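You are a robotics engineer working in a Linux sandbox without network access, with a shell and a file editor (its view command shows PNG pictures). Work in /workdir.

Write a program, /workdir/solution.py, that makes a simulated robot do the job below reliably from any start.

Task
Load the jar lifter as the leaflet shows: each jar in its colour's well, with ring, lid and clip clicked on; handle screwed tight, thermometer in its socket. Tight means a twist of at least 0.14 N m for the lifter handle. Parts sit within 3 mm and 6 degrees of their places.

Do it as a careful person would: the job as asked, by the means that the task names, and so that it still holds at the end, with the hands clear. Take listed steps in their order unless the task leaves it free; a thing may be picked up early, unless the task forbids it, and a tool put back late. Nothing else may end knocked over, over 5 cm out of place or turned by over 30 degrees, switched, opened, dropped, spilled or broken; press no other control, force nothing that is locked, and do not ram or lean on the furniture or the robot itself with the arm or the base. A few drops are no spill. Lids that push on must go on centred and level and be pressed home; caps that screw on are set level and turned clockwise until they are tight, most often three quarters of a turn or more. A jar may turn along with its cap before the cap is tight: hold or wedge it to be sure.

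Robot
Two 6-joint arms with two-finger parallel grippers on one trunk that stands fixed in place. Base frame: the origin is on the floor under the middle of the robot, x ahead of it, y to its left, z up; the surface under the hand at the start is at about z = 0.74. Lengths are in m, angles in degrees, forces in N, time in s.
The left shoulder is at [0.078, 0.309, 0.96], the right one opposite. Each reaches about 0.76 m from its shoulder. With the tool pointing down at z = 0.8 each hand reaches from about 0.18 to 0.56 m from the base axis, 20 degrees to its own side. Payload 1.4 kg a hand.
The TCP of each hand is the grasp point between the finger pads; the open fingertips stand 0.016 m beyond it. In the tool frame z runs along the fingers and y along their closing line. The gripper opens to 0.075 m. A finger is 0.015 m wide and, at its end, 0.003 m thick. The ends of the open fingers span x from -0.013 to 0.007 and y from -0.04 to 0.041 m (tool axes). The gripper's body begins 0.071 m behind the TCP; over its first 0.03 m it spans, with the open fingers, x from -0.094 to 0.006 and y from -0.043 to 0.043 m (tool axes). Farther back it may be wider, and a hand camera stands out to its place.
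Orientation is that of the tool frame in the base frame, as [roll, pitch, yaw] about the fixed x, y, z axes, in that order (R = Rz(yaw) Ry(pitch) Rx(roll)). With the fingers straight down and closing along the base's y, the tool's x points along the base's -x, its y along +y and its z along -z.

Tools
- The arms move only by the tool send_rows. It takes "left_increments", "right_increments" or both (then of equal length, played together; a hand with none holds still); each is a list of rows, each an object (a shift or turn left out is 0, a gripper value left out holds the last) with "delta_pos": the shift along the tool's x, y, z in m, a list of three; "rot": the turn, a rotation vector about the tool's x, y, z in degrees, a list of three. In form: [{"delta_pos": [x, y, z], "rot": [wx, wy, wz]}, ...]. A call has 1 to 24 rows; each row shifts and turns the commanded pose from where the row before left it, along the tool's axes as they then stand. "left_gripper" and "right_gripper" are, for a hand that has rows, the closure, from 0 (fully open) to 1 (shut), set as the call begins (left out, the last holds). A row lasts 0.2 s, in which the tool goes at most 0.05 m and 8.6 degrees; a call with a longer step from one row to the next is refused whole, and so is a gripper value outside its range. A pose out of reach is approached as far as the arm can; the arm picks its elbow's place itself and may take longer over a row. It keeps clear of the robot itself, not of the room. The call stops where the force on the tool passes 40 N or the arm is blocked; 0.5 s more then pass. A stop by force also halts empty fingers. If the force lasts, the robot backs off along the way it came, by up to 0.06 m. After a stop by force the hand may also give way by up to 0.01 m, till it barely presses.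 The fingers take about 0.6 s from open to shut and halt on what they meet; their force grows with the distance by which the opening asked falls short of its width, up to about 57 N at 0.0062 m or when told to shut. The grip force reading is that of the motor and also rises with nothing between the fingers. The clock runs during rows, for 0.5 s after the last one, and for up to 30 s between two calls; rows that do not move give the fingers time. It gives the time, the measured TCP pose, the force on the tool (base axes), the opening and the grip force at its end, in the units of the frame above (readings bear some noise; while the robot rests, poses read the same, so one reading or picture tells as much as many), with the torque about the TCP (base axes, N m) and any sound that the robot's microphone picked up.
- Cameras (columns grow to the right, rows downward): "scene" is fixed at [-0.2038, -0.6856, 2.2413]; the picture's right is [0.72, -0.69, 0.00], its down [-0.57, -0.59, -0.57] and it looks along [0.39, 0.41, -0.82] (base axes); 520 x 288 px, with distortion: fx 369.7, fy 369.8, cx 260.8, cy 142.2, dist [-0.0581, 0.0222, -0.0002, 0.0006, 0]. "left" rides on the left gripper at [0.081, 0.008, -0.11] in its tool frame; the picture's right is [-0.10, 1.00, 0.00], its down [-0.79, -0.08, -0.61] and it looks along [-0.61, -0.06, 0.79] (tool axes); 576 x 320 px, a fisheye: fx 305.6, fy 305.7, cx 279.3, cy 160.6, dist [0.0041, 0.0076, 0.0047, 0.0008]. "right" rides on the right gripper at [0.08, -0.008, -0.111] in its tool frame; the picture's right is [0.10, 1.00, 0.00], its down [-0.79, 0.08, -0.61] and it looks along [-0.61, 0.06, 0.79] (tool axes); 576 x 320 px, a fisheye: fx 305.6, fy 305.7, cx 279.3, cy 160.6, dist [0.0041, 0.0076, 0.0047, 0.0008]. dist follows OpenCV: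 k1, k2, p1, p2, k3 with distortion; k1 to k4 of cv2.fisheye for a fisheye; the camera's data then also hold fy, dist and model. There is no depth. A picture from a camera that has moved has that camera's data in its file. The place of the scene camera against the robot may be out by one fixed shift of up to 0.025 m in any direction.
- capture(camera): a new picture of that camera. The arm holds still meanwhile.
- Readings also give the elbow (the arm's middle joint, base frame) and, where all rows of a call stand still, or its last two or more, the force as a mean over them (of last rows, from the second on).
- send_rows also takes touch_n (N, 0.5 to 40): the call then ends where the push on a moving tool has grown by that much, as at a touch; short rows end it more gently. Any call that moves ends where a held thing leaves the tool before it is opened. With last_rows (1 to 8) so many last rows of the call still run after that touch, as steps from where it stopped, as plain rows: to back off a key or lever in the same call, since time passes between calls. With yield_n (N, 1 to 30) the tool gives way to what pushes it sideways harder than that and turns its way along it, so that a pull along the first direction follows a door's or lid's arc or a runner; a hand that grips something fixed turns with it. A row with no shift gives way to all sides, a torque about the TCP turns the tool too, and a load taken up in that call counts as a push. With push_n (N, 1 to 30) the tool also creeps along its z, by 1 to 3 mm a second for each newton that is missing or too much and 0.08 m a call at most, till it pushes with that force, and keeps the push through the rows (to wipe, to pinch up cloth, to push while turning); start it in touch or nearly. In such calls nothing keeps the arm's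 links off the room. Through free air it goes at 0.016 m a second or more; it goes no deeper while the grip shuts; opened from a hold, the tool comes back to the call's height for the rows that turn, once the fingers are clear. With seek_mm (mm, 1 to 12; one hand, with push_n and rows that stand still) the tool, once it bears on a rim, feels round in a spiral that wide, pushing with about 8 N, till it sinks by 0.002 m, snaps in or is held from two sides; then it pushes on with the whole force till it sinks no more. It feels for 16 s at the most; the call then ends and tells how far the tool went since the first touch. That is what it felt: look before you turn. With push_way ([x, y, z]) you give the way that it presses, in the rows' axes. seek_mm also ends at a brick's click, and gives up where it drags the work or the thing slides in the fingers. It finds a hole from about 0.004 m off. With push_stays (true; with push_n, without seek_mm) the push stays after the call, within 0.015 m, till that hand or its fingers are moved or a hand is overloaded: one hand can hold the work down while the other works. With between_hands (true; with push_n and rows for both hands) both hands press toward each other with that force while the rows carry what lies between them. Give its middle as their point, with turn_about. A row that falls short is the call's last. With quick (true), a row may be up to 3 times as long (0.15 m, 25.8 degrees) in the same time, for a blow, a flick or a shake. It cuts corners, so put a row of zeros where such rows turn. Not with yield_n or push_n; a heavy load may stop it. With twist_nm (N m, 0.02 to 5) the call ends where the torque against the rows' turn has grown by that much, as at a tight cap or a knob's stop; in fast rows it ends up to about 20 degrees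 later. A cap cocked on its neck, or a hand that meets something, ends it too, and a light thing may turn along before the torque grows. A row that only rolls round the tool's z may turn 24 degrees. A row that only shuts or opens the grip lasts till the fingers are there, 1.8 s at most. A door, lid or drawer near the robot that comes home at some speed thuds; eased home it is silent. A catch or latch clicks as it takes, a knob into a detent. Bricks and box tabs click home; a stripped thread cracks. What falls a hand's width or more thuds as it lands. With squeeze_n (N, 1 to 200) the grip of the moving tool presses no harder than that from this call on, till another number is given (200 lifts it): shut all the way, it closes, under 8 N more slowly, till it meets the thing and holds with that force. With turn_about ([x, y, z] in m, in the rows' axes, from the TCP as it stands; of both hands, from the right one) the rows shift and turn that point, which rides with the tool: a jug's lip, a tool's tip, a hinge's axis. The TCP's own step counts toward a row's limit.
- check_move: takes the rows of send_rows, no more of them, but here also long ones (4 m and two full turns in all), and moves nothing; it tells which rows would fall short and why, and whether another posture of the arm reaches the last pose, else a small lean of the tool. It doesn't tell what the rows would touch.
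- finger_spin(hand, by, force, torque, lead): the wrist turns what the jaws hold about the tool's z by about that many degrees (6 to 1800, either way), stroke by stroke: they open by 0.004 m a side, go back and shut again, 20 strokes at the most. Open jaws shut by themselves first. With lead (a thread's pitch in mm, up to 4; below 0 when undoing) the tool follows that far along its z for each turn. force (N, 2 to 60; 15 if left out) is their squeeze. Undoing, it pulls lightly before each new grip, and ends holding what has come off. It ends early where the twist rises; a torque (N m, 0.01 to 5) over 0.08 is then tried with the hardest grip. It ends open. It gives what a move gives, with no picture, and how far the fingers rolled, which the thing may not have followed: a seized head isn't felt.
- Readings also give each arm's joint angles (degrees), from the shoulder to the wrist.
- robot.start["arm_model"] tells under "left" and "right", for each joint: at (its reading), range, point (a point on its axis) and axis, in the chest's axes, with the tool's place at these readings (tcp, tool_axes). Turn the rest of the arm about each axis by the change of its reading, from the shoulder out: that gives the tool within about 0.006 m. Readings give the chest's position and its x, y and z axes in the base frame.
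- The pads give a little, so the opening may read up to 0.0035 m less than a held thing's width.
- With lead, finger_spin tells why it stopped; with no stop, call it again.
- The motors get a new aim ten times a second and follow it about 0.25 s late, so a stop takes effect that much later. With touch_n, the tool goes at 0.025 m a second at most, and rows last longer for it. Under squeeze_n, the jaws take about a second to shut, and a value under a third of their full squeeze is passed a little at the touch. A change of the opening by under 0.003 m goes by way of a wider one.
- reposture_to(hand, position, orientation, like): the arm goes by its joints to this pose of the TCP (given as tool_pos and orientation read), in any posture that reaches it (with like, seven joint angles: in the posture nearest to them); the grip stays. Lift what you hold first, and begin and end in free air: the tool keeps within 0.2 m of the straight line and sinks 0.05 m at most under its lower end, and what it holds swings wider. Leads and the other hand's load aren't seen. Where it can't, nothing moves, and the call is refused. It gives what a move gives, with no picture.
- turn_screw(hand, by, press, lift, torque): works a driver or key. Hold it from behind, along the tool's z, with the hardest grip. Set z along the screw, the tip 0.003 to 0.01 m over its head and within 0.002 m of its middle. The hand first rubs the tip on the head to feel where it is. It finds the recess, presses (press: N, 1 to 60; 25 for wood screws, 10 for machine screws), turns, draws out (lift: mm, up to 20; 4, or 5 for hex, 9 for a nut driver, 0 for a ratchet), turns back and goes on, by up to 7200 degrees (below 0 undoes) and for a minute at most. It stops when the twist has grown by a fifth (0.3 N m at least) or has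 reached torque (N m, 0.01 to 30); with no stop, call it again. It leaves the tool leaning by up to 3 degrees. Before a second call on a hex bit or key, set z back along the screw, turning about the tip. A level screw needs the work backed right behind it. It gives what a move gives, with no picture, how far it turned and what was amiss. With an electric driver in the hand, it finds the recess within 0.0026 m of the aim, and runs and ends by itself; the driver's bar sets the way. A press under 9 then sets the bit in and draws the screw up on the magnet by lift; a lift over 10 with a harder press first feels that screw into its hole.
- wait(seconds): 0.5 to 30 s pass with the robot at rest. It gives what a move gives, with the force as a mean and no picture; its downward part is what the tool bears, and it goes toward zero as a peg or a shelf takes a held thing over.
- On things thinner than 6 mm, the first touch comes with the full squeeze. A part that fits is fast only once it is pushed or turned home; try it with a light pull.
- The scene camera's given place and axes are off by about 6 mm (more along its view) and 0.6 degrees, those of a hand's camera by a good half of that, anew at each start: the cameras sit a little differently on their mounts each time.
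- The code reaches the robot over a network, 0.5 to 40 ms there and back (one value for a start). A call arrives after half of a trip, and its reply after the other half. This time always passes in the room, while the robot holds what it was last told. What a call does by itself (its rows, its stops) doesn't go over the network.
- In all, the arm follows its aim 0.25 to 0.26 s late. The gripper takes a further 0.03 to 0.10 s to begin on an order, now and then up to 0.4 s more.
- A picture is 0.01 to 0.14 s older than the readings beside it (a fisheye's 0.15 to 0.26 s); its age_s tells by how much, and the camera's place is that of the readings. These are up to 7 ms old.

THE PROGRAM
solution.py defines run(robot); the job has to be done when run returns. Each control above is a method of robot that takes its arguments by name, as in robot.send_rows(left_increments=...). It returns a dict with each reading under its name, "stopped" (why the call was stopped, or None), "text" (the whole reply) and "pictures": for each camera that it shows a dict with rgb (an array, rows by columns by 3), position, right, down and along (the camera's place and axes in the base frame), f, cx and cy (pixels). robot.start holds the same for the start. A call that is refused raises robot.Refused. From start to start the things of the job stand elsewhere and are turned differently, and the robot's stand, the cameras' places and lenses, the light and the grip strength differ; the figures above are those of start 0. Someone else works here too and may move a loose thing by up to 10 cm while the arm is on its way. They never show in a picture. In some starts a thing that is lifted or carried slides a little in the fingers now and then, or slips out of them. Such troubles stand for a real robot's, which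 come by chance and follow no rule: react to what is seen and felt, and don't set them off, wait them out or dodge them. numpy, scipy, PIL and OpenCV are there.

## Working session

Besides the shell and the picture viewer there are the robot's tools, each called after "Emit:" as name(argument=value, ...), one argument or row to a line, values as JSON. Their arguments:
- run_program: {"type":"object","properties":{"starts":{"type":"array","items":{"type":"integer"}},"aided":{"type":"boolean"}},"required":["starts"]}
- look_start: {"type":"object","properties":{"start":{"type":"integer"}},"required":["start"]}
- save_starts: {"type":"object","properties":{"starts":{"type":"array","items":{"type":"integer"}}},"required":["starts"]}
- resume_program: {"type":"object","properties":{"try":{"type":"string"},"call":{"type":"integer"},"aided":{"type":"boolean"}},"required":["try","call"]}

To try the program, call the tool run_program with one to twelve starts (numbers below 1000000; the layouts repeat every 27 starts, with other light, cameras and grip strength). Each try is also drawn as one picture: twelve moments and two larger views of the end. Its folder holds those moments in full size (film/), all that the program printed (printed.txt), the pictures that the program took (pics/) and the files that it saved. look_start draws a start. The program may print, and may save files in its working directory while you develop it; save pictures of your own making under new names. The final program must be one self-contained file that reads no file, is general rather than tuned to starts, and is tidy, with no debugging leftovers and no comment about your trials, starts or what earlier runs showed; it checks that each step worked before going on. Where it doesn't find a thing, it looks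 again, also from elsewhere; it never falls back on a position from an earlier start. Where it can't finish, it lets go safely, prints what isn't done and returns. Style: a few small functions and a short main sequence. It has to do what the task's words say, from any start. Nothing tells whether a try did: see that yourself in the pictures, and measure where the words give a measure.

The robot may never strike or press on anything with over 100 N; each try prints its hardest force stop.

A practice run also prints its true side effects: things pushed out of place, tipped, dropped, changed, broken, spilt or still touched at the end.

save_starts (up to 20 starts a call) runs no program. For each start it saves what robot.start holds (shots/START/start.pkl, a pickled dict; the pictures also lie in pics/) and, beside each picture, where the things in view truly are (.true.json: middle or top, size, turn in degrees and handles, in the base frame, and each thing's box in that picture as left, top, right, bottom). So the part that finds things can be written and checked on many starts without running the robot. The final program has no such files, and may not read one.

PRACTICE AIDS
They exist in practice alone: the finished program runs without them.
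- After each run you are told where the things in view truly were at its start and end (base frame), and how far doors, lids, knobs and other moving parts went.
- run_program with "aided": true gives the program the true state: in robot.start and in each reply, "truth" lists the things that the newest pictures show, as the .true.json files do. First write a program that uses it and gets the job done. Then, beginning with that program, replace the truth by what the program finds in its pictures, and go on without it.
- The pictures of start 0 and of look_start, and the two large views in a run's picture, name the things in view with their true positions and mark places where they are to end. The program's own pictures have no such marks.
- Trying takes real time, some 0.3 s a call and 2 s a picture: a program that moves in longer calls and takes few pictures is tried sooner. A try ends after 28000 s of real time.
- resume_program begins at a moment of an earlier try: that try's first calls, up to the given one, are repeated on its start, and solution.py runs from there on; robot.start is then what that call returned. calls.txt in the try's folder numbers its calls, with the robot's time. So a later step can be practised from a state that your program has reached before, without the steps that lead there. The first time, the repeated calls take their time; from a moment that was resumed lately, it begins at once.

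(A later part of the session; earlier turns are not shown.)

```bash
cd /workdir && cat src/d_vision.py src/e_world.py
```

```text
# ------------------------------------------------------------------------------------- pictures

# A tint is log(red / green), log(green / blue) and log(brightness), shifted so that the table reads WOOD.
# Glare pales a paint, so each is a line from a pale to a deep tint, with a width and a range of brightness.
WOOD = np.array([0.3, 0.36, 0])
PAINTS = {
    "green": ((-0.03, 0.2), (-0.25, 1.1), 0.06, (-9, 9)),
    "orange": ((0.3, 0.5), (0.68, 0.95), 0.06, (-9, 9)),
    "purple": ((0.17, -0.07), (0.7, -0.5), 0.07, (-9, 9)),
    "apricot": ((0.21, 0.11), (0.54, 0.52), 0.03, (-0.8, 9)),
    "red": ((0.62, 0.27), (1.1, 0.33), 0.08, (-9, 9)),
    "gold": ((0.1, 0.32), (0.32, 0.8), 0.065, (-9, 9)),
    "brown": ((0.28, 0.24), (0.56, 0.51), 0.024, (-9, 9)),
    "steel": ((0, 0), (0.14, 0.17), 0.04, (-0.2, 9)),
    "black": ((-0.02, -0.02), (0.08, 0.06), 0.04, (-9, -0.25)),
    "grey": ((0, 0), (0.1, 0.12), 0.05, (-9, 9)),
}


def blurred(image, sigma):
    return cv2.GaussianBlur(image, (0, 0), sigma)


def lookup(image, pixels):
    u, v = np.moveaxis((pixels + 0.5).astype(np.int32), -1, 0)
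    return image[v.clip(0, image.shape[0] - 1), u.clip(0, image.shape[1] - 1)]


class Picture:
    """A hand camera's picture, with maps of its edges' directions and of its paints."""

    def __init__(self, data, hand):
        self.data, self.hand, self.camera = data, copy.copy(hand), hand.camera(hand.world.state)
        self.rgb = blurred(data["rgb"].astype(np.float32), 0.6)
        self.inside = np.pad(np.ones(np.subtract(self.rgb.shape[:2], 8), bool), 4)
        self.free = self.inside & ~self.cover(hand.pose(), gripper(round(hand.opening))[:6])
        red, green, blue = np.moveaxis(np.log(self.rgb + 10), -1, 0)
        self.tint = np.dstack([red - green, green - blue, (red + green + blue) / 3])
        dx, dy = (cv2.Sobel(self.tint * np.float32([1.5, 1, 1]), -1, *d) / 8 for d in ((1, 0), (0, 1)))
        strength = np.sum(dx * dx + dy * dy, 2, keepdims=True) + 0.05**2
        self.grain = np.dstack([np.sum(dy * dy - dx * dx, 2), -2 * np.sum(dx * dy, 2)]) / strength
        table = self.pixels(np.mgrid[200:650:15, -550:550:15, :1].reshape(3, -1).T)
        table = lookup(self.tint, table[lookup(self.free, table)])
        hand.table_tints += [np.median(table, 0)] if len(table) > 200 else []
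        self.tint += np.float32(WOOD - np.median(hand.table_tints or [(0.25, 0.25, 4.6)], 0))
        self.paints = dict.fromkeys(["glass", "any"], self.free * np.uint8(255))

    def project(self, points):
        """Pixels of points that are given in the camera's frame."""
        lens, off = self.data, size(points[..., :2]) + 1e-9
        a = np.minimum(np.arctan2(off, points[..., 2]), 1.4)
        scale = a * np.polyval([*lens["dist"][::-1], 1], a * a) / off
        return points[..., :2] * scale[..., None] * [lens["f"], lens["fy"]] + [lens["cx"], lens["cy"]]

    def pixels(self, points):
        return self.project(moved(inverse(self.camera), points))

    def cover(self, pose, solids):
        """The pixels on or next to some solids."""
        cover = np.zeros(self.inside.shape, np.uint8)
        for solid in solids:
            outline = self.pixels(moved(pose, np.vstack([solid.skin, solid.edges(np.ones(3))[:, :3]])))
            cv2.fillConvexPoly(cover, cv2.convexHull(outline.round().astype(np.int32)), 1)
        return cv2.dilate(cover, np.ones((7, 7), np.uint8)) > 0

    def paint(self, name):
        """How well each pixel fits a paint, from 0 to 1."""
        if name not in self.paints:
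            pale, deep, width, lights = map(np.float32, PAINTS[name])
            colour, way, light = self.tint[..., :2] - pale, deep - pale, self.tint[..., 2]
            aside = size(colour - (colour @ way / (way @ way)).clip(0, 1)[..., None] * way)
            miss = (2 * aside / width - 2).clip(0) ** 2 + ((light - light.clip(*lights)) / 0.2) ** 2
            self.paints[name] = np.uint8(255 * np.exp(-miss.clip(0, 20)) * self.free)
        return self.paints[name] / np.float32(255)

    def edges_near(self, pixels, normals, reach):
        """How far along each normal the likeliest edge lies, and whether there is one."""
        steps = np.arange(-reach - 0.75, reach + 0.8, 0.25)
        grid = (pixels[:, None] + normals[:, None] * steps[:, None]).astype(np.float32)
        colours = cv2.remap(self.rgb, grid[..., 0], grid[..., 1], cv2.INTER_CUBIC)
        slope, steps = size(colours[:, 4:] - colours[:, :-4]), steps[3:-3]
        before, here, after = slope[:, :-2], slope[:, 1:-1], slope[:, 2:]
        peaks = here * (here >= np.maximum(before, after)) * np.exp(-(steps / reach) ** 2)
        best = np.arange(len(pixels)), peaks.argmax(1)
        fine = (before - after)[best] / np.minimum((before - 2 * here + after)[best], -1e-6) / 8
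        return steps[best[1]] + fine.clip(-0.2, 0.2), peaks[best] > 3


# ---------------------------------------------------------------------------------------- world


class World:
    """The filter's state and covariance, and the things whose poses it holds."""

    def __init__(self):
        self.state, self.cov, self.random = np.zeros(0), np.zeros((0, 0)), np.random.default_rng(0)
        self.arms, self.things = [], [Thing(self, "shelf")]
        self.stock = [Thing(self, kind) for kind in STOCK]
        self.lifter, self.stale, self.errand = self.stock[0], True, None

    def loose(self, kinds=STOCK):
        """The things that are known to stand or lie on the table."""
        return [thing for thing in self.things if thing.base is self and thing.kind in kinds]

    def claim(self, spread):
        """Add states with these standard deviations, and return their indices."""
        count = len(spread)
        self.state, self.cov = np.pad(self.state, (0, count)), np.pad(self.cov, (0, count))
        slots = np.arange(len(self.state))[-count:]
        self.fade(slots, spread, 0)
        return slots

    def fade(self, slots, spread, keep=1.0):
        """Keep a share of what is known about some states, and add fresh doubt."""
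        scale = np.ones(len(self.state))
        scale[slots] = keep
        self.state, self.cov = self.state * scale, self.cov * np.outer(scale, scale)
        self.cov[slots, slots] += np.square(spread)

    def pose(self, state=None):
        return np.eye(4)

    def unhidden(self, points, eye, things):
        depth = np.zeros(len(points))
        for thing in things:
            local = moved(inverse(thing.pose()), np.vstack([points, eye]))
            depth += sum(s.passed(local[:-1], local[-1]) for s in thing.solids if s.paint != "glass")
        return depth < 0.5

    def gaps(self, points, skip=(), floor=0):
        """How far each point is from the table and from the things."""
        flat = points.reshape(-1, 3)
        gaps, squares = flat[:, 2] - floor, size(flat) ** 2
        for thing in set(self.things) - set(skip) if len(flat) else ():
            pose = thing.pose()
            near, = np.nonzero(squares - flat @ (2 * spot(pose)) < (thing.extent + 70) ** 2 - size(spot(pose)) ** 2)
            if len(near):
                gaps[near] = np.minimum(gaps[near], thing.gap(moved(inverse(pose), flat[near])) - thing.berth)
        return gaps.reshape(points.shape[:-1])


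class Thing:
    """Some solids that ride on a base: the world, a hand or another thing."""

    def __init__(self, world, kind, solids=None):
        self.world, self.kind, self.solids = world, kind, solids or SHAPES[kind]
        self.skin = np.vstack([solid.skin for solid in self.solids])
        self.slots, self.extent = world.claim([0.01] * 6), size(self.skin).max()
        self.base, self.pivot, self.place = world, np.eye(4), np.eye(4)
        self.berth, self.shoves, self.fallen = {"hand": 30, "shelf": 32}.get(kind, 0), 0, False

    def rides_on(self, thing):
        return self is thing or isinstance(self.base, Thing) and self.base.rides_on(thing)

    def gap(self, points):
        return np.min([solid.gap(points) for solid in self.solids], 0)

    def put(self, base, pose, spread, pivot=None):
        """Set it on a base; the spread is along and about the axes of a pivot, or else of the base."""
        place = inverse(base.pose()) @ pose
        self.base, self.pivot = base, shift(*spot(place)) if pivot is None else inverse(base.pose()) @ pivot
        self.place = inverse(self.pivot) @ place
        self.world.fade(self.slots, spread, 0)
        return self

    def askew(self, pose):
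        """Whether it, or a rod's head, would lean on something at this pose; rings also lie true on their pegs."""
        if self.kind in RODS:
            return (pose @ inverse(LIES[self.kind][0]))[2, 3] > 4
        rests = [lie for lie in LIES[self.kind] if abs(lie[2, :3]).max() > 0.98] + [shift(z=20)] * (self.kind == "ring")
        return self.kind in HOLDS and size((rests - pose)[:, 2] * [20, 20, 20, 1]).min() > 2.5

    def lay(self, pose, doubt):
        """Set it on the table; a rod's tip may also rest on something."""
        if self.askew(pose):
            return self.put(self.world, pose, [doubt] * 3 + [70 * doubt / self.extent] * 3, shift(*moved(pose, self.skin).mean(0)))
        rod, turns = self.kind in RODS, self.kind in TURNS or abs(pose[2, 2]) < 0.5
        yaw, tilt = doubt * 40 / self.extent * turns + 0.01, 0.5 * doubt * rod + 0.04
        head = pose @ inverse(LIES[self.kind][0]) @ shift(z=18)
        level = shift(z=rod * (18 - head[2, 3]))
        return self.put(self.world, level @ pose, [doubt, doubt, 0.02 + rod / 2, tilt, 0.04, yaw], level @ head if rod else None)

    def jolt(self, distance):
        """Allow for its having slid about so far on the table or in the fingers."""
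        on_table, in_fingers = [1, 1, 0, (self.kind in RODS) / 2, 0, self.kind in TURNS], [0.7, 0.07, 0.7, 0.3, 1.4, 0.3]
        self.world.fade(self.slots, distance * np.array(on_table if self.base is self.world else in_fingers))

    def pose(self, state=None):
        state = self.world.state if state is None else state
        return self.base.pose(state) @ self.pivot @ nudged(np.eye(4), state[..., self.slots]) @ self.place


class Match:
    """The best fit of a thing to a picture, within what the filter allows."""

    def __init__(self, picture, thing):
        self.picture, self.thing, self.world = picture, thing, thing.world
        self.mask = picture.inside if thing.kind == "fingers" else picture.free
        self.edge = self.colour = self.seen = self.merit = 0.0
        self.z = np.zeros(6)
        root = np.linalg.cholesky(self.world.cov + 1e-9 * np.eye(len(self.world.cov)))
        doubt = step_between(self.relative(self.world.state), self.relative(self.world.state + root.T / 100))
        self.modes = np.linalg.svd(doubt, full_matrices=False)[0].T @ root.T
        ray = np.linspace(spot(picture.camera), spot(thing.pose()), 20)
        self.screens = [t for t in self.world.things if t not in (thing, picture.hand.body)
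                        and np.min(size(ray - spot(t.pose())) - np.linspace(10, 10 + thing.extent, 20)) < t.extent]
        if self.outline(loosely=True):
            fits = [copy.copy(self).fit(z) for z in (self.z, self.search())]
            vars(self).update(vars(max(fits, key=lambda m: m.merit - 0.003 * m.z @ m.z)))
            self.merit *= size(self.z) < 5.5

    def fit(self, z):
        self.z = z
        if all(self.outline() and self.refine(reach) for reach in (3, 2)):
            self.edge = np.mean(self.trust * np.exp(-self.miss**2 / 2))
            fits = [lookup(self.picture.paint(p), self.pixels(skin)[0]).mean() for p, skin in self.skins.items()]
            self.colour = np.mean(fits or self.edge)
            self.merit = 0.8 * self.edge + 0.2 * self.colour
        return self

    def relative(self, state):
        return inverse(self.picture.hand.camera(state)) @ self.thing.pose(state)

    def states(self):
        """The filter's state for this fit, and that state changed a little by each of the six modes of doubt."""
        return self.world.state + (self.z + np.eye(7, 6, -1) / 100) @ self.modes

    def pixels(self, points):
        """Where points of the thing show, and how that changes with the modes."""
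        pixels = self.picture.project(moved(self.relative(self.states()), points))
        return pixels[0], (pixels[1:] - pixels[0]) * 100

    def outline(self, loosely=False):
        """Choose the edge and skin points that can be seen; False if they are too few."""
        thing, mask = self.thing, self.picture.inside if loosely else self.mask
        eye = spot(inverse(self.relative(self.world.state + self.z @ self.modes)))

        def bare(points, things):
            return self.world.unhidden(moved(thing.pose(), points), moved(thing.pose(), eye)[0], things)

        lines = np.vstack([s.edges(eye) for s in thing.solids])
        lines = lines[bare(lines[:, :3], [thing])]
        shown = bare(lines[:, :3], self.screens) & lookup(self.mask, self.pixels(lines[:, :3])[0])
        self.points, self.seen = lines[shown, :3], shown.mean()
        along = self.pixels(self.points + lines[shown, 3:] / 10)[0] - self.pixels(self.points)[0]
        du, dv = (along / (size(along)[:, None] + 1e-9)).T
        self.normals, self.grain = np.stack([dv, -du], 1), np.stack([du * du - dv * dv, 2 * du * dv], 1)
        self.skins = {}
        for paint in sorted({s.paint for s in thing.solids} & set(PAINTS)):
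            skin = np.vstack([s.skin for s in thing.solids if s.paint == paint])
            skin = skin[bare(skin, self.screens + [thing]) & lookup(self.picture.free, self.pixels(skin)[0])]
            if len(skin) > 3:
                self.skins[paint] = skin[::1 + len(skin) // 40]
        return len(self.points) >= 12

    def search(self):
        """Try many poses against ever sharper maps of edges and paints."""
        rng, few = np.random.default_rng(0), slice(None, None, 1 + len(self.points) // 150)
        best, width = np.zeros((1, 6)), 1.3 * np.eye(6)
        for sigma in (6, 3, 1.5, 0.8):
            start, slopes = self.pixels(self.points[few])
            axes, spread, _ = np.linalg.svd(slopes.reshape(6, -1) / np.sqrt(len(start)), full_matrices=False)
            if spread[0] < 1.5 * sigma and sigma > 1:
                continue
            z = best[rng.integers(len(best), size=1500)] + rng.normal(size=(1500, 6)) @ width
            grain = blurred(self.picture.grain * self.mask[..., None], sigma)
            score = np.sum(lookup(grain, start + np.tensordot(z - self.z, slopes, 1)) * self.grain[few], 2).mean(1)
            for paint, skin in self.skins.items():
                start, slopes = self.pixels(skin)
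                fits = lookup(blurred(self.picture.paint(paint), sigma), start + np.tensordot(z - self.z, slopes, 1))
                score += 0.6 * fits.mean(1) / len(self.skins)
            best = z[np.argsort(0.004 * np.sum(z * z, 1) - score)[:15]]
            self.z, width = best[0], (axes * np.minimum(0.7, 0.8 * sigma / (spread + 1e-9))).T
        return self.z

    def refine(self, reach):
        start = self.pixels(self.points)[0]
        offset, found = self.picture.edges_near(start, self.normals, reach)
        goal = start + self.normals * offset[:, None]
        self.trust = found * (np.sum(lookup(self.picture.grain, goal) * self.grain, 1) / 0.4).clip(0, 1)
        for _ in range(4):
            pixels, slopes = self.pixels(self.points)
            self.miss, rows = np.sum((goal - pixels) * self.normals, 1), np.sum(slopes * self.normals, 2)
            weight = self.trust / (1 + (4 * self.miss / reach) ** 2) / (0.3 + len(goal) / 150)
            self.information = (rows * weight) @ rows.T + np.eye(6)
            self.z = self.z + np.linalg.solve(self.information, rows @ (weight * self.miss) - self.z)
            if self.thing.kind in RODS:
                self.keep_above_table()
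        return True

    def keep_above_table(self):
        heights = (self.thing.pose(self.states()) - LIES[self.thing.kind][0])[:, 2, 3]
        slopes = (heights[1:] - heights[0]) * 100
        way = np.linalg.solve(self.information, slopes)
        self.z = self.z - way * min(0, heights[0]) / (slopes @ way + 0.01)

    def accept(self):
        self.world.state = self.world.state + self.z @ self.modes
        self.world.cov = self.world.cov - self.modes.T @ (np.eye(6) - inverse(self.information)) @ self.modes


def sight(picture, thing):
    """Update the filter if a picture shows a thing; False if it plainly isn't there, None if it can't be told."""
    world, cov, match = thing.world, thing.world.cov, Match(picture, thing)
    if match.seen > 0.3 and match.merit < 0.78 and thing.kind in STOCK and not isinstance(thing.base, Thing):
        thing.jolt(7)
        jolted = Match(picture, thing)
        match, world.cov = (jolted, world.cov) if jolted.merit > max(match.merit, 0.42) + 0.08 else (match, cov)
    if match.seen > 0.15 and match.merit > 0.42:
        match.accept()
        return True
    return False if match.seen > 0.6 else None


PLAY = np.array([0.1, 0.08, 0.08, 0.12, 0.12, 0.12])
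BACKLASH = np.array([0.17, 0, 0, 0.1, 0.1, 0.05])
STIFFNESS = np.radians([80, 80, 80, 10, 10, 10])  # N m per degree


class Hand:
    """Where a hand truly is: its motors' readings, corrected by the filter."""

    def __init__(self, world, side):
        self.world, self.side, self.joints, self.aim = world, side, np.zeros(6), np.zeros(6)
        self.offset, self.sag = world.claim([0.8, 0.8, 1, 2, 2, 2]), world.claim([0.01, 0.1, 0.2, 0.4, 0.4, 0.01])
        self.foot, self.mount = world.claim([10, 3, 3, 0.3, 0.8, 0.01]), world.claim([3, 2, 3.5, 0.3, 0.3, 0.3])
        self.play, self.table_tints = world.claim(PLAY), []
        self.sign = np.sign(SHOULDER[side][1])
        self.lens = shift(80.3, 7.9 * self.sign, -110.8) @ turn("z", 90 + 5.6 * self.sign) @ turn("x", -37.74)

    def pose(self, state=None):
        x = self.world.state if state is None else state
        joints = self.joints + self.lash + x[..., self.offset] + x[..., self.sag] * self.load + x[..., self.play]
        return self.footing(x) @ frames(self.side, joints)[6]

    def footing(self, state):
        foot = shift(*SHOULDER[self.side])
        return nudged(foot, state[..., self.foot]) @ inverse(foot)

    def error_at(self, joints):
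        x = self.world.state
        return x[self.offset] + x[self.sag] * weight_torques(frames(self.side, joints))

    def frames_at(self, joints):
        return self.footing(self.world.state) @ np.array(frames(self.side, joints + self.error_at(joints)))

    def joints_to(self, tool):
        joints = joints_for(self.side, inverse(self.footing(self.world.state)) @ tool)
        return joints - self.error_at(joints)

    def camera(self, state):
        return self.pose(state) @ nudged(self.lens, state[..., self.mount])

    def locate(self, tool):
        joints = joints_for(self.side, tool)
        keep = np.exp(-np.abs(joints - self.joints) / 3)
        self.world.fade(self.play, PLAY * np.sqrt(1 - keep**2), keep)
        self.joints, self.load = joints, weight_torques(frames(self.side, joints))
        self.lash = BACKLASH * np.tanh((self.load - STIFFNESS * (self.aim - joints)) / np.repeat([0.2, 0.05], 3))
```

```bash
cd /workdir && cat src/f_arms.py src/g_find.py
```

```text
# ----------------------------------------------------------------------------------------- arms

BAND = np.array([0.3, 0.75, 0.3, 0.4, 0.3, 0.3])  # friction lets each joint trail its aim by so much
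SCATTER = np.array([0.13, 0.15, 0.3, 0.3, 0.25, 0.2])  # and stops it so unevenly
DROOP = np.repeat([16, 3.5], 3)  # the most by which the tool comes to rest off its command
SUBSETS = np.array(list(itertools.product((0, 1), repeat=6))[1:])


class Setback(Exception):
    """A step did not work; it may be tried again."""


def links(chain):
    """Points along the forearm and the wrist's motor."""
    forearm = np.linspace(spot(chain[2] @ shift(60, 0, 60)), spot(chain[3]), 6)
    return np.stack([*forearm, *(spot(chain[4] @ shift(x)) for x in (0, 40, 78))], -2)


def margin(points):
    """The clearance that points on the gripper need; it grows from the fingertips back."""
    return 1 + 0.04 * (16 - points[:, 2])


def detours(ends):
    """Joint paths between two stances: straight, then ever higher, then at random."""
    rng = np.random.default_rng(0)
    for n in range(-1, 100):
        over = ends.copy()
        if n >= 0:
            over[:, 2] = ends[:, 2].max() + 45 * (n % 5)
            over += (n > 4) * rng.uniform([-25, -200, -50, -30, -20, -15], [25, 30, 0, 30, 20, 15], (1 + n % 2, 6))
            over[:, 2] = over[:, 2].clip(None, 440)
            over[:, 1] = over[:, 1].clip(120, np.sqrt(514**2 - over[:, 2] ** 2))
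        legs = [np.linspace(a, b, 1 + int(np.ceil(size((b - a) / [2.5, 20, 20, 6, 4, 4]))))[1:]
                for a, b in itertools.pairwise([ends[0], *over, ends[1]])]
        yield limited(joints_at(np.vstack([ends[0], *legs])))


class Arm(Hand):
    def __init__(self, robot, world, side):
        super().__init__(world, side)
        self.robot, self.held, self.chances, self.heard = robot, None, 0, ""
        self.read(robot.start, True)
        self.body, self.fingers = (Thing(world, kind, gripper(75)).put(self, self.pose(), 0.01) for kind in ("hand", "fingers"))
        self.home = shift(200, 500 * self.sign, 260) @ turn("z", 55 * self.sign) @ DOWN
        world.arms.append(self)
        world.things.append(self.body)

    @property
    def other(self):
        return next(arm for arm in self.world.arms if arm is not self)

    def grasp(self):
        """The pose of the held part in the tool's frame."""
        return inverse(self.pose()) @ self.held.pose()

    def read(self, reply, halted):
        """Take in a reply. After a halt, the robot commands the pose that it measures."""
        axes = Rotation.from_euler("xyz", reply[self.side + "_orientation"], degrees=True).as_matrix()
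        tool = pose_from(reply[self.side + "_tool_pos"], axes)
        self.reply, self.opening = reply, reply[self.side + "_opening"] * 1000
        self.heard += reply.get("heard") or ""
        if halted:
            self.command, self.aim, self.droop = tool, joints_for(self.side, tool), np.zeros(6)
        self.locate(tool)

    def send(self, path=(), opening=None, **options):
        """Play a path of joint aims as rows, and come to rest. A nearly straight elbow must move slowly, or it swings."""
        aims = [self.aim]
        for aim in path:
            step = step_between(*frames(self.side, np.array([aims[-1], aim]))[6])
            elbow = abs(aim[2] - aims[-1][2]) / max(0.5, ((aim[2] + aims[-1][2] + 152) / 56) ** 3)
            aims += list(np.linspace(aims[-1], aim, 2 + int(max(size(step[:3]) / 40, size(step[3:]) / 6.5, elbow)))[1:])
        aims += aims[-1:] * 2
        tools = np.array([self.command, *nudged(frames(self.side, np.array(aims[1:]))[6], self.droop)])
        rows = [{"delta_pos": (step[:3] / 1000).tolist(), "rot": step[3:].tolist()}
                for step in step_between(np.eye(4), inverse(tools[:-1]) @ tools[1:])]
        if opening is not None:
            options[self.side + "_gripper"] = float(np.clip(1 - opening / 75, 0, 1))
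        for first in range(0, len(rows), 24):
            try:
                reply = self.robot.send_rows(**{self.side + "_increments": rows[first:first + 24]}, **options)
            except self.robot.Refused as refusal:
                raise Setback(f"a move was refused: {refusal}") from None
            self.aim, self.command = aims[:first + 25][-1], tools[:first + 25][-1]
            halted = reply["stopped"] or "out of reach" in reply["text"]
            self.read(reply, halted)
            self.body.solids = gripper(round(self.opening))
            if self.held and self.opening < 1.5:
                raise Setback(f"the {self.held.kind} slipped out")
            if halted:
                return False
        return True

    def grip(self, opening, squeeze=200):
        self.send([self.aim] * 5, opening, squeeze_n=squeeze)

    def follow(self, path, free=True, **options):
        """Lead the joints along a path, ahead of their friction; in free air, learn how they droop."""
        path = limited(path)
        ways = np.sign(np.diff([self.joints, *path], axis=0).round(3))
        arrived = self.send(path + BAND * ways, **options)
        if free and self.reply["stopped"]:
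            raise Setback(f"the {self.side} arm {self.reply['stopped']}")
        if free and arrived:
            lag = step_between(*frames(self.side, np.array([self.joints, path[-1]]))[6])
            self.droop = np.clip(self.droop + np.clip(0.6 * lag, -DROOP / 4, DROOP / 4), -DROOP, DROOP)
        return arrived

    def glide(self, goal, pace=8, **options):
        """Move the tool in a straight line, by so many mm a row."""
        step = step_between(self.pose(), goal)
        shares = np.linspace(0, 1, 2 + int(size(step * [1, 1, 1, 2, 2, 2]) / pace))
        path = self.joints_to(nudged(self.pose(), shares[:, None] * step))
        self.follow(path[1:] - path[0] + self.joints, **options)

    def settle(self, goal, allowed, point=np.eye(4), tries=5):
        """Twitch as few joints as will do, until a point on the tool is as near its goal as allowed.

        Sideways errors are those that would be left if the shoulder alone brought the point to the goal's height.
        Tells how many twitches it took.
        """
        for n in range(tries):
            here = self.frames_at(self.joints + np.eye(7, 6, -1))[6] @ point
            slopes, weights = step_between(here[0], here[1:]), np.eye(6) / allowed
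            weights[2, :2] = -slopes[1, :2] / slopes[1, 2] / allowed[:2]
            error, slopes = step_between(self.pose() @ point, goal @ point) @ weights, slopes @ weights
            steps = error @ np.linalg.pinv(SUBSETS[:, :, None] * slopes)
            cost = size(error - steps @ slopes) ** 2 + SUBSETS @ (SCATTER * size(slopes)) ** 2 + size(steps / 5) ** 2
            if error @ error < max(1, min(cost.min() / 2, 3)):
                return n
            self.follow([self.joints + steps[cost.argmin()] / max(1, abs(steps[cost.argmin()]).max() / 3)])
        return tries

    def dipped(self, joints, depth):
        """Joint angles that have the tool so much lower by the shoulder alone, which keeps it from straying."""
        reach = size((spot(frames(self.side, joints)[6]) - SHOULDER[self.side])[:2]) - 20
        return joints + np.multiply.outer(angle(depth, reach), np.arange(6) == 1)

    def windup(self, force, point):
        """How far the joints' aims must lead them for the arm to bear on a point with a force."""
        return torques(self.frames_at(self.joints), point, force) / STIFFNESS

    def press(self, force, point):
        lead = self.windup([0, 0, -force], point)
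        self.send(np.linspace(self.aim, self.joints + lead + BAND * np.tanh(2 * lead / BAND), 4)[1:])

    def room(self, joints, opening, skip=()):
        """The clearance to spare at these joint angles: for the fingertips with their load, and for the rest of the arm."""
        chain, points = self.frames_at(joints), probes(round(opening))
        margins = margin(points)
        if self.held and self.held not in skip:
            load = moved(inverse(self.pose()) @ self.held.pose(), thinned(self.held.skin, 8))
            points, margins = np.vstack([points, load]), np.append(margins, np.ones(len(load)))
        points, margins = np.concatenate([moved(chain[6], points), links(chain)], -2), np.append(margins, [42] * 9)
        gaps = self.world.gaps(points, (self.body, self.held, *skip))
        if self.other.body not in skip:
            gaps = np.minimum(gaps, size(points[..., None, :] - links(self.other.frames_at(self.other.joints))).min(-1) - 45)
        return np.stack([(gaps - margins)[..., group].min(-1) for group in (margins < 2.3, margins >= 2.3)], -1)

    def strain(self, tools, opening, skip=(), berth=0):
        """How awkward each tool pose is: infinite where it is out of reach or collides."""
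        joints = self.joints_to(tools)
        cost, able = np.full(tools.shape[:-2], np.inf), slack(joints) > 0
        room = self.room(joints[able], opening, skip) - berth
        tightness = np.exp(-room.clip(0) / [3, 5]) @ [1, 2] + np.exp(-slack(joints[able]) / 5)
        cost[able] = np.where(room.min(-1) > 0, tightness, np.inf)
        return cost + ((joints[..., 2] + 35).clip(None, 0) / 20) ** 2 + (joints[..., 4] / 80) ** 2

    def route(self, goal, opening):
        """The joint path to a pose that leaves the most room, or None."""
        best, most = None, -4.0
        for path in detours(stance_for(self.side, frames(self.side, np.array([self.joints, self.joints_to(goal)]))[6])):
            room, steps = self.room(path, opening), 1.5 * np.arange(len(path))[:, None]
            spare = (room - np.minimum(room[0] + steps, room[-1] + steps[::-1]).clip(None, 18)).min()
            if spare > most:
                best, most = path, spare
            if spare > -0.5:
                break
        return best

    def travel(self, goal, opening=None):
        for _ in range(3):
            path = self.route(goal, max(self.opening, opening or 0))
            if path is None:
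                raise Setback(f"the {self.side} arm finds no free way")
            if self.follow(path[-max(1, len(path) - 1):], opening=opening):
                return

    def picture(self):
        """A new picture; its camera's place tells how far the arm has crept since the last reading."""
        data = self.robot.capture(camera=self.side)["pictures"][self.side]
        self.locate(pose_from(data["position"], np.transpose([data["right"], data["down"], data["along"]])) @ inverse(self.lens))
        return Picture(data, self)

    def fit_fingers(self, picture):
        """Learn from the fingers' outline how the camera sits on its mount."""
        self.fingers.solids = [Wire(np.vstack([f[0, 2], f[:3, 3]])) for f in (finger(s, self.opening) for s in (-1, 1))]
        sight(picture, self.fingers)

    def look(self, *things):
        """Take a picture, and tell for each thing whether it was where it should be."""
        picture = self.picture()
        self.world.lifter.jolt(0.15)
        return [sight(picture, thing) for thing in things]


# -------------------------------------------------------------------------------- finding things

CELL = 4
TABLE_SPAN = np.array([(140, -720), (920, 720)])


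class Finder:
    """Finds things on a part of the table, from the paints that some pictures show at each height."""

    def __init__(self, world, pictures, span=TABLE_SPAN):
        self.world, self.pictures, self.rays = world, pictures, {}
        self.x, self.y = np.meshgrid(*(np.arange(*ends, CELL) for ends in np.transpose(span)), indexing="ij")
        self.nearness = [np.float32(500 / size(self.cells(25) - spot(p.camera))) ** 4 for p in pictures]

    def cells(self, height):
        return np.dstack([self.x, self.y, np.full(self.x.shape, height)])

    def unexplained(self, picture, sought):
        share = picture.free.astype(np.float32)
        for thing in self.world.things:
            for solid in thing.solids if thing.kind in STOCK and not thing.rides_on(sought) else ():
                share *= 1 - picture.cover(thing.pose(), [solid]) * picture.paint(solid.paint)
        return share

    def layer(self, paint, level):
        """How well each cell at a height shows a paint, mostly as the nearest cameras see it."""
        if level not in self.rays:
            self.rays[level] = [lookup(np.arange(p.free.size, dtype=np.int32).reshape(p.free.shape),
                                       p.pixels(self.cells(level * CELL))) for p in self.pictures]
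        weights = [near * share.take(rays) for near, share, rays in zip(self.nearness, self.shares, self.rays[level])]
        fits = (weight * p.paint(paint).take(rays) for weight, p, rays in zip(weights, self.pictures, self.rays[level]))
        layer = sum(fits, np.float32(0 * self.x)) / (sum(weights) + 0.1)
        if paint == "steel":  # wide grey areas are paper
            layer *= 1 - cv2.dilate(np.uint8(blurred(self.layer("grey", level), 6) > 0.62), np.ones((9, 9)))
        return layer

    def guesses(self, thing, lie, heights):
        """Poses where a thing's paints show on it and not beside it, the likeliest first."""
        yaws = np.arange(0, TURNS.get(thing.kind, 1) if abs(lie[2, 2]) > 0.99 else 360, 5 if thing.extent > 70 else 12)
        rests = (shift(z=heights)[:, None] @ turn("z", yaws) @ lie).reshape(-1, 4, 4)
        self.shares, layer = [self.unexplained(p, thing) for p in self.pictures], functools.cache(self.layer)
        rng, scores = np.random.default_rng(0), np.zeros((len(rests), *self.x.shape), np.float32)
        tops = {solid: solid.skin[solid.gap(solid.skin + lie[2, :3]) > 0.3] for solid in thing.solids}
        painted = [(solid, top) for solid, top in tops.items() if solid.paint in PAINTS and len(top)]
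        for solid, top in painted:
            around = rng.choice(top, 400) + rng.normal(0, [12, 12, 0], (400, 3)) @ lie[:3, :3]
            points = np.vstack([top[np.arange(24) * len(top) // 24], around[thing.gap(around) > 8][:24]])
            for score, cells in zip(scores, (moved(rests, points) / CELL).round().astype(int)):
                fits = [np.roll(layer(solid.paint, k), (-i, -j), (0, 1)) for i, j, k in cells]
                score += np.log(np.clip(sum(fits[:24]) / 24 - sum(fits[24:]) / 28, 0.02, 1)) / len(painted)
        while scores.max() > np.log(0.06):
            n, i, j = np.unravel_index(scores.argmax(), scores.shape)
            yield shift(self.x[i, j], self.y[i, j]) @ rests[n]
            alike = size(step_between(rests[n], rests) / [1, 1, 10, 1, 1, 30]) < 1
            scores[alike[:, None, None] & (np.hypot(self.x - self.x[i, j], self.y - self.y[i, j]) < 25)] = -9

    def candidates(self, thing):
        """A thing's known pose, then guesses: for its usual lie, or for any lie and height if it may have fallen."""
        if thing in self.world.things:
            yield thing.pose()
        if thing.fallen:
            for lie, heights in itertools.product(LIES[thing.kind], ([0], [12, 24])):
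                yield from itertools.islice(self.guesses(thing, lie, heights), 9 // len(LIES[thing.kind]) + 1)
        else:
            yield from itertools.islice(self.guesses(thing, LIES[thing.kind][0], [20, 0] if thing.kind == "ring" else [0]), 19)

    def check(self, thing):
        """Match a thing in the pictures that show it best, and tell how well it fits."""
        skin, fits, weights = moved(thing.pose(), thing.skin), [0], [0.2 if thing.askew(thing.pose()) else 0.03]
        views = [(lookup(p.free, p.pixels(skin)).mean() ** 2 * 400 / size(skin - spot(p.camera)).mean(), p) for p in self.pictures]
        for worth, picture in sorted(views, key=lambda view: -view[0])[:3]:
            self.world.fade(picture.hand.play, PLAY, 0)
            match = Match(picture, thing)
            fits, weights = fits + [match.merit], weights + [worth * match.seen**2]
            if match.merit > 0.42:
                match.accept()
            elif match.seen > 0.8:
                break
        skin = moved(thing.pose(), thing.skin)
        gaps = self.world.gaps(skin, [t for t in self.world.things if t.rides_on(thing) or t.kind not in STOCK], -5)
        return np.average(fits, weights=weights) * (np.mean(gaps < 2) < 0.5 and skin[:, 0].mean() > TABLE_SPAN[0, 0])

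    def find(self, thing, doubt=5):
        """Put a thing where it fits best; False, with nothing changed, if it fits nowhere."""
        world, best, most = self.world, None, 0.52
        before = world.state, world.cov, dict(vars(thing))
        for n, pose in enumerate(self.candidates(thing)):
            merit = self.check(thing.lay(pose, doubt + thing.extent / 25))
            merit -= 0.2 * (thing.fallen and n > 0 and pose[0, 3] > 730)  # at the table's back stand printed things
            if merit > most:
                best, most = (world.state, world.cov, dict(vars(thing))), merit
            world.state, world.cov, thing.__dict__ = *before[:2], dict(before[2])
            if most > 0.58 + 0.15 / (1 + n) and not thing.fallen:
                break
        if best:
            world.state, world.cov, thing.__dict__ = best
            world.things += [thing] * (thing not in world.things)
        return bool(best)
```

```bash
cd /workdir && cat src/h_plan.py src/i_look.py
```

```text
# ------------------------------------------------------------------------------------- planning

# Where a part can be gripped: a frame whose y is the closing line, the width there, the depth beyond the TCP,
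# the lowest height for the fingertips, and the costs of carrying and of fitting the part by that hold.
NEVER = np.inf
HOLDS = {
    **{jar: [(shift(z=58), 56, 4, 0, 0, 0)] for jar in JARS},
    "ring": [(shift(z=2.5), 56, 9, -4, 0, 0), (shift(z=2.5), 56, 13, 1.3, 1, 1)],
    "lid": [(shift(z=8), 53, 11, 2.5, 0, 0), (shift(z=4), 53, 11, -9, 1, NEVER)],
    "clip": [(shift(z=33), 15, 11, 27.5, 0, 0), (shift(z=33) @ turn("z", 90), 20, 11, 27.5, 0, 0.3),
             (shift(z=17) @ turn("z", 90), 63, 11, 0, 1, NEVER)],
    "handle": [(shift(z=132), 32, 3, 0, 0.5, 0), (shift(z=132), 32, 7, 0, 1, 1), (shift(z=139), 32, 10, 0, 1.5, NEVER),
               (shift(z=110), 14, 12, 0, 1, NEVER), (shift(z=95), 14, 7, 0, 0, NEVER),
               *((shift(z=z), 14, 11, 0, 0.5 + (95 - z) / 50, NEVER) for z in (95, 75, 55, 35))],
    "thermometer": [(shift(z=120), 38, 1, 0, 0, 0), (shift(z=120), 38, 7, 0, 1, 1), (shift(z=90), 6, 6, 0, 0.3, NEVER),
                    *((shift(z=z), 6, 11, 0, (130 - z) / 50, NEVER) for z in (90, 72, 55)),
                    *((shift(z=119.6) @ turn("x", a) @ shift(z=12), 13, 9, 0, 1, NEVER) for a in (-90, 90))],
}


class Hold:
    """Tool poses, in a part's frame, that grip one place on it: by spin about the part's axis, and by lean."""

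    def __init__(self, kind, frame, width, depth, floor, carrying, fitting):
        leans = np.arange(-140, 141, 7.0) if kind in RODS else np.r_[-180:-60:10, -60:60:5, 60:180:10]
        tools = frame @ turn("y", -leans) @ DOWN @ shift(0.4 * (17 - depth), 0, -depth)
        tools = shift(z=(floor - moved(tools, probes(0)[:8])[..., 2].min(1)).clip(0)) @ tools
        self.width, self.opening = width, min(75, width + (10 if width < 15 else 13))
        points = moved(tools, np.vstack([probes(width + 2), probes(self.opening)]))
        fits = np.min([solid.gap(points).min(1) for solid in SHAPES[kind]], 0) > 0.7
        self.spins, leans = turn("z", np.arange(0, 360, 180 if kind == "clip" else 6)), leans[fits]
        self.tools = self.spins[:, None] @ tools[fits]
        self.carrying = carrying + ((leans / 400) ** 2 if kind in RODS else np.hypot(1, leans / 25) - 1)
        self.fitting = np.where(abs(leans) < (99 if kind in RODS else 61), fitting + (leans / 50) ** 2 + (leans < -10), NEVER)


@functools.cache
def holds(kind):
    return [Hold(kind, *row) for row in HOLDS[kind]]


Grasp = collections.namedtuple("Grasp", "cost arm hold tool")


def cheapest(options):
    return min(options, key=lambda option: option[0])


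def raised(tool, distance):
    """The tool moved upward, but not along its closing line."""
    way = tool[..., 2, :3] * [1, 0, 1]
    return tool @ shift(*np.moveaxis(way, -1, 0) * distance / (size(way) + 1e-9))


def backed(tool):
    """A pose from which the camera has the gripped place in full view."""
    return raised(tool, 30) @ shift(z=-45)


def efforts(arm, tools, opening, prior, skip, berth=0):
    """What it costs to come to each tool pose and to leave it, on top of a prior cost."""
    cost = np.where(tools[..., 2, 2] < 0.1, prior + (tools[..., 2, 1] / 0.4) ** 2, np.inf)
    for stage in (tools, shift(z=35) @ tools, backed(tools)):
        able = np.isfinite(cost)
        if able.any():
            cost[able] += arm.strain(stage[able], opening, (arm.other.body, *skip), berth) / 2
    return cost


def leans_at(part, pose):
    """For each arm and hold, what each lean costs for fitting a part at this pose."""
    return {(arm, hold): efforts(arm, pose @ hold.tools, hold.opening, hold.fitting, [part]).min(0)
            for arm in part.world.arms for hold in holds(part.kind)}


def best_grasp(part, pose, leans=None, skip=()):
    """The cheapest grasp of a part at this pose: for carrying it, or given what each lean costs at its seat."""
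    leans = leans or {(arm, hold): hold.carrying for arm in part.world.arms for hold in holds(part.kind)}
    costs = {(arm, hold): efforts(arm, pose @ hold.tools, hold.opening, prior, [part, *skip])
             for (arm, hold), prior in leans.items()}
    return cheapest(Grasp(cost.min(), arm, hold, hold.tools.reshape(-1, 4, 4)[cost.argmin()])
                    for (arm, hold), cost in costs.items())


def swept(costs, steps):
    """For each spin, the highest cost on a clockwise turn of so many steps from it."""
    return np.max([np.roll(costs, n, 0) for n in range(steps + 1)], 0)


def spun(arm, pose, steps=0):
    """What it costs to let go of the held part at a pose, the pose with the easiest spin, and the drop that is left."""
    poses = pose @ holds(arm.held.kind)[0].spins
    tools = poses @ inverse(arm.grasp())
    points = probes(round(arm.opening + 11))
    drops = (margin(points) - moved(tools, points)[..., 2]).max(1).clip(0, 65 if arm.held.askew(pose) else 8)
    cost = swept(efforts(arm, shift(z=drops) @ tools, arm.opening + 11, drops / 5, [arm.held], -2), steps)
    return cost.min(), poses[cost.argmin()], drops[cost.argmin()]


def middle(thing):
    """The point on the table under a thing's middle, or under a rod's head."""
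    mark = spot(inverse(LIES[thing.kind][0])) if thing.kind in RODS else [0, 0, thing.skin[:, 2].mean()]
    return spot(thing.pose() @ shift(*mark)) * [1, 1, 0]


def remoteness(thing, offset=np.zeros(3)):
    """How far a thing would be from the nearer shoulder; a place close under the robot counts as far too."""
    place = middle(thing) + offset
    return np.maximum(np.min([size((place - at)[..., :2]) for at in SHOULDER.values()], 0), 950 - 2 * place[..., 0])


def burdens(part):
    """The rods that lie on a part."""
    return [rod for rod in part.world.loose(RODS) if rod is not part
            and part.gap(moved(inverse(part.pose()) @ shift(z=[-4, -10, -18]) @ rod.pose(), rod.skin)).min() < 0]


def prod(arm):
    """What an arm pushes with, in its tool's frame: the end and the sides of the held rod or of the shut fingers."""
    if arm.held:
        return spot(arm.grasp()), moved(arm.grasp(), arm.held.skin[arm.held.skin[:, 2] < 50])
    return np.array([0, 0, 16]), thinned(np.vstack([solid.lines[:, :3] for solid in gripper(0)[:2]]), 4)


def rate_shoves(arm, thing, plans):
    """For pushes through a thing's middle: their costs, the tool's first poses and its shifts.

    A plan holds the prod's bearing, distance and height, the tool's yaw, tilt and spin, and the push's length.
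    """
    world, away, (end, sides) = arm.world, middle(thing) - SHOULDER[arm.side], prod(arm)
    bearing, out, z, yaw, tilt, spin, length = plans.T
    tools = shift(*middle(thing)) @ turn("z", angle(away[1], away[0]) + bearing) @ shift(out, 0, z)
    tools = tools @ turn("z", yaw - bearing) @ turn("y", -tilt) @ DOWN @ turn("z", spin) @ shift(*-end)
    tips = moved(tools, sides)
    gaps = thing.gap(moved(inverse(thing.pose()), tips))
    ways = (middle(thing) - tips[np.arange(len(tips)), gaps.argmin(1)]) * [1, 1, 0]
    ways *= (np.sign(remoteness(thing, -ways) - remoteness(thing, ways)) / size(ways))[:, None]
    shoves, riders = ways * length[:, None], [t for t in world.things if t.rides_on(thing)]
    bite = thing.gap(moved(inverse(thing.pose()), tips + 22 * ways[:, None] + [0, 0, 4])).min(1)
    light = set(world.things) - set(world.loose(["lifter", "block", "board"]))
    berth = world.gaps(moved(thing.pose(), thinned(thing.skin, 10)) + shoves[:, None], {thing, *light}, -99).min(1)
    faults = [abs(gaps.min(1) - 4.5) - 1.5, bite + 1, -berth]
    for stage, skip in ((backed(tools), []), (tools, []), (shift(*shoves.T) @ tools, riders)):
        joints = arm.joints_to(stage).clip(LOWEST + 1, HIGHEST - 1)
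        faults += [size(spot(arm.frames_at(joints)[6] - stage)) - 0.5, 2 - arm.room(joints, 0, [arm.other.body, *skip]).min(1)]
    crowding = (thing.kind in HOLDS) * (45 - berth).clip(0) / 2
    stretch = (-40 - arm.joints_to(tools)[:, 2]).clip(0)
    return remoteness(thing, shoves) + crowding + (tilt + stretch) / 5 + 10 * np.clip(faults, 0, None).sum(0), tools, shoves


def best_shove(arm, thing):
    """The best way for an arm to push a thing nearer; the block must stay about where it is."""
    top = moved(thing.pose(), thing.skin)[:, 2].max().clip(10, 38)
    bounds = [(-90, 90), (15, 38 if thing.kind in RODS else thing.extent + 20), (3, top - 6), (-20, 20)]
    bounds += [(50, 90), (-30, 30), (15, 90)] if arm.held else [(0, 65), (-110, 110), (15, 35 if thing.kind == "block" else 55)]
    plan = differential_evolution(lambda plans: rate_shoves(arm, thing, plans.T)[0], bounds, maxiter=80, tol=0.001,
                                  seed=arm.world.random, polish=False, vectorized=True, updating="deferred").x
    return *(values[0] for values in rate_shoves(arm, thing, plan[None])), arm


WORKPLACE = np.array([330, 0, 0])  # both hands work on the lifter with ease when it stands here


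def best_haul(lifter):
    """The shift that takes the lifter to a good place, and the things that are in its way."""
    centre, bother, options = middle(lifter), 25 + 15 * sum(t.rides_on(lifter) for t in lifter.world.things), []
    outlines = {t: moved(t.pose(), thinned(t.skin, 8)) * [1, 1, 0] - centre for t in lifter.world.loose() if t is not lifter}
    for way in [np.zeros(3), *np.mgrid[-20:81:10, -130:131:13, :1].reshape(3, -1).T + WORKPLACE - centre]:
        track = np.linspace(0, way, 20)[:, None]
        blockers = [t for t, outline in outlines.items() if size(outline - track).min() < min(114, size(outline).min() - 1)]
        clearing = sum(60 if thing.kind in HOLDS else 999 for thing in blockers)
        options.append((size((centre + way - WORKPLACE) / [10, 8, 1]) ** 2 + bother * way.any() + clearing, way, blockers))
    return cheapest(options)[1:]


def free_places(part, lie):
    """Poses for a part on free stretches of the table."""
    x, y, yaw = part.world.random.uniform([280, -450, 0], [620, 450, 360], (1000, 3)).T
    poses = shift(x, y) @ turn("z", yaw) @ lie
    room = part.world.gaps(moved(poses, thinned(part.skin, 15)), (part,), floor=-99).min(1)
    return poses[(room > 35) & (size(spot(poses) - WORKPLACE) > 170)]


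def best_place(arm, leans):
    """Where to set the held part down: the cost, the pose and the drop; leans are those at which it can be fitted."""
    part, options = arm.held, []
    for rank, lie in enumerate(LIES[part.kind]):
        places = (spun(arm, place) for place in free_places(part, lie)[:150])
        for cost, pose, drop in itertools.islice((place for place in places if place[0] < NEVER), 40):
            onward = best_grasp(part, pose, leans).cost if leans else 0
            if rank and onward > 3:
                onward = 3 + best_grasp(part, pose).cost / 2
            options.append((cost / 3 + min(9, onward), pose, drop))
        if options:
            return cheapest(options)
    raise Setback(f"there is no place to put the {part.kind}")


# The height of each part's seat on its base, how far above it the two begin to overlap, and the push (N) that seats it.
FITS = {"handle": (25.2, 10, 0), **{jar: (12, 16, 3) for jar in JARS}, "ring": (72, 11, 4), "lid": (76, 7, 12),
        "clip": (68, 23, 20), "thermometer": (12, 30, 5)}


class Seat:
    """The place of a part on the lifter or on a jar."""

    def __init__(self, kind, base, at=(0, 0)):
        height, self.entry, self.push = FITS[kind]
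        self.kind, self.base, self.place = kind, base, shift(*at, height)
        self.spin, self.part, self.done, self.detours = np.eye(4), None, False, 0

    def pose(self):
        return self.base.pose() @ self.place

    def tool(self, arm, height):
        """The tool pose that has the held part so high over the seat."""
        return self.pose() @ self.spin @ shift(z=height) @ inverse(arm.grasp())

    def height(self, part):
        return (inverse(self.pose()) @ part.pose())[2, 3]

    def miss(self, part):
        return size(spot(part.pose() - self.pose())[:2])

    def holds(self, part, height=0):
        off = shift(z=-height) @ inverse(self.pose()) @ part.pose()
        return size(spot(off)) < 2.8 and angle(size(off[:2, 2]), off[2, 2]) < 5.5

    def take(self, part, height=0):
        self.part = part.put(self.base, self.pose() @ shift(z=height), [0.6, 0.6, 0.1 + height / 3, 0.1, 0.1, 0.01])
        part.berth = 5 * (part.kind == "handle")


def behind(thing):
    """A seat for the thermometer that has it reach down behind a far thing."""
    seat, away = Seat("thermometer", thing), min((middle(thing) - at for at in SHOULDER.values()), key=size)
    seat.place = inverse(thing.pose()) @ shift(*middle(thing)) @ turn("z", angle(away[1], away[0])) @ shift(50, 0, 25) @ turn("y", -28)
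    return seat


def seats_in_order(world):
    """The leaflet's steps; of the three wells, the farthest comes first."""
    lifter, wells = world.lifter, {jar: WELLS[JARS[jar.kind][0]] for jar in world.stock if jar.kind in JARS}
    jars = sorted(wells, key=lambda jar: -(lifter.pose() @ shift(*wells[jar]))[0, 3])
    return [Seat("handle", lifter), *(Seat(jar.kind, lifter, wells[jar]) for jar in jars),
            *(Seat(kind, jar) for kind in ("ring", "lid", "clip") for jar in jars), Seat("thermometer", lifter, SOCKET)]

# --------------------------------------------------------------------------------- looking round

# Where the left hand goes to see its half of the table: x, y, z, yaw, tilt.
LOOKOUTS = np.array([(400, 70, 220, -15, 8), (250, 140, 250, -20, -3), (220, 380, 250, 15, -3),
                     (400, 440, 240, 20, 3), (470, 250, 220, -5, 10)])


def overview(world, stray):
    """Pictures of the whole table, from the lookouts or from places some way off them."""
    for arm in world.arms:
        arm.other.travel(arm.other.home)
        for x, y, z, yaw, tilt in LOOKOUTS + stray * world.random.uniform([0, -50, 0, -20, 0], [50, 50, 20, 20, 12], (5, 5)):
            tool = shift(x, y * arm.sign, z) @ turn("z", yaw * arm.sign) @ turn("y", -tilt) @ DOWN
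            if np.isfinite(arm.strain(tool[None], 75, berth=10)):
                arm.travel(tool, 0)
                yield arm.picture()


def surroundings(thing, reach):
    return middle(thing)[:2] + [[-reach], [reach]]


def rummage(thing, finder):
    """Find a thing that may have fallen: roughly at first, then from close by."""
    world, pictures = thing.world, []
    found = thing in world.things and Finder(world, finder.pictures, surroundings(thing, 200)).find(thing) or finder.find(thing)
    if thing not in world.things:
        return False
    for arm in world.arms:
        if size(middle(thing) - SHOULDER[arm.side]) < 720:
            arm.other.travel(arm.other.home)
            pictures += [arm.picture() for _ in vantages(arm, middle(thing) + [0, 0, thing.pose()[2, 3] + 15], [thing])]
    thing.fallen = True
    return Finder(world, pictures, surroundings(thing, 110)).find(thing) or found


def survey(world):
    """Find everything that stands on the table; look again from elsewhere while something is missing."""
    sought = [thing for thing in world.stock if thing.base is world and (thing.fallen or not thing.askew(thing.pose()))]
    sought.sort(key=lambda thing: thing.fallen)
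    for stray in (0.3, 1, 1):
        finder = Finder(world, list(overview(world, stray)))
        for thing in list(sought):
            if rummage(thing, finder) if thing.fallen else finder.find(thing):
                sought.remove(thing)
            thing.fallen = thing in sought and thing.kind in HOLDS and (thing in world.things or stray == 1)
        if not sought:
            break
    world.things[:] = [thing for thing in world.things if thing not in sought or thing.kind not in HOLDS]
    world.stale = False


def circle_lifter(arm, views):
    """View the lifter from these distances, yaws and tilts."""
    lifter = arm.world.lifter
    for n, (distance, yaw, tilt) in enumerate(views):
        away = spot(lifter.pose()) - SHOULDER[arm.side]
        tilts = tilt + np.clip((size(away[:2]) - 470) / 4, 0, 30) + np.arange(0, 30, 5)
        tools = shift(*spot(lifter.pose()) + [0, 0, 30]) @ turn("z", angle(away[1], away[0]) + yaw) @ turn("y", -tilts) @ DOWN @ shift(z=-distance)
        arm.travel(tools[np.isfinite(arm.strain(tools, 75)).argmax()], 75 * (n % 2))
        picture = arm.picture()
        arm.fit_fingers(picture)
        if not sight(picture, lifter):
            raise Setback("the lifter is not where it was")


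def calibrate(world):
    """Find the lifter and learn both arms' errors on it; the last view shows that it has stayed put."""
    found = (p for p in overview(world, 0.3) if Finder(world, [p]).find(world.lifter, 25))
    picture = next(found, None)
    if not picture:
        raise Setback("the lifter is nowhere to be seen")
    first = next(arm for arm in world.arms if arm.side == picture.hand.side)
    views = [(170, 0, 10), (130, 40, 8), (130, -40, 8), (130, 0, 30), (190, -15, -8), (100, 0, 3)]
    for arm, count in ((first, 6), (first.other, 6), (first, 1)):
        arm.other.travel(arm.other.home)
        circle_lifter(arm, views[:count])


def watch(arm, *things):
    """See that these things and their neighbours are where they should be; False if they are all hidden."""
    picture, world = arm.picture(), arm.world
    if arm.held:
        arm.held.jolt(1.4)
        sight(picture, arm.held)
    near = [t for t in world.loose() if t not in things and size(spot(t.pose()) - spot(arm.pose())) < 200]
    seen = {thing: sight(picture, thing) for thing in (*things, *near)}
    for thing in seen:
        if seen[thing] is False and thing.base is world:
            before = thing.pose()
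            seen[thing] = not thing.fallen and Finder(world, [picture], surroundings(thing, 260)).find(thing)
            if not seen[thing] and thing in things or size(moved(thing.pose() - before, thing.skin)).max() > 12:
                thing.fallen = thing.kind in HOLDS
                raise Setback(f"the {thing.kind} is not where it was")
    return any(seen[thing] for thing in things)


def viewpoints(arm, points, things):
    """Free tool poses whose cameras see the first of some points, and the share of them all that each sees."""
    arm.grip(0)
    picture, away = arm.picture(), points[0] - SHOULDER[arm.side]
    yaw, tilt, aside, ahead, far = arm.world.random.uniform([-80, -10, -38, 15, 170], [80, 50, 38, 35, 380], (1500, 5)).T
    in_view = spot(arm.lens) + spot(turn("y", -ahead) @ turn("x", aside) @ shift(z=far))
    tools = shift(*points[0]) @ turn("z", angle(away[1], away[0]) + yaw) @ turn("y", -tilt) @ DOWN @ shift(*-in_view.T)
    tools = tools[arm.strain(tools, 0, berth=15) < 1][:300]
    seen = lookup(picture.free, picture.project(moved(inverse(tools @ arm.lens), points)))
    screens = [t for t in arm.world.things if t not in (arm.body, *things) and size(spot(t.pose()) - points[0]) < 300]
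    seen &= np.reshape([arm.world.unhidden(points, eye, screens) for eye in spot(tools @ arm.lens)], seen.shape) > 0
    return tools[seen[:, 0]], seen[seen[:, 0]].mean(1)


def vantages(arm, foot, things):
    """Take a hand to two places, far apart, from which it sees a point and what stands over it."""
    tools, shares = viewpoints(arm, foot + np.vstack([between([0, 0, 0], [0, 0, 100], 10), 50 * circle(1, 1) - [0, 0, 8]]), things)
    rays = spot(tools @ arm.lens) - foot
    squares = size(rays)[:, None, None] ** 2
    worth = (np.eye(3) * squares - rays[:, None] * rays[..., None]) * (300 * shares[:, None, None] / squares) ** 2
    doubt = np.trace(inverse(worth[:, None] + worth + np.eye(3) / 100)[..., :2, :2], 0, 2, 3)
    ranking = doubt.min(1, initial=np.inf).argsort()
    for _ in range(2):
        for chosen in itertools.islice((n for n in ranking[:30] if arm.route(tools[n], 0) is not None), 1):
            arm.travel(tools[chosen])
            yield
            ranking = doubt[chosen].argsort()


def observe(arm, foot, things):
    """Look at a part on or over its seat from two sides; False if it or its base isn't seen."""
    seen = [arm.look(*things) for _ in vantages(arm, foot, things)]
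    return any(any(view[:-1]) for view in seen) and any(view[-1] for view in seen)
```

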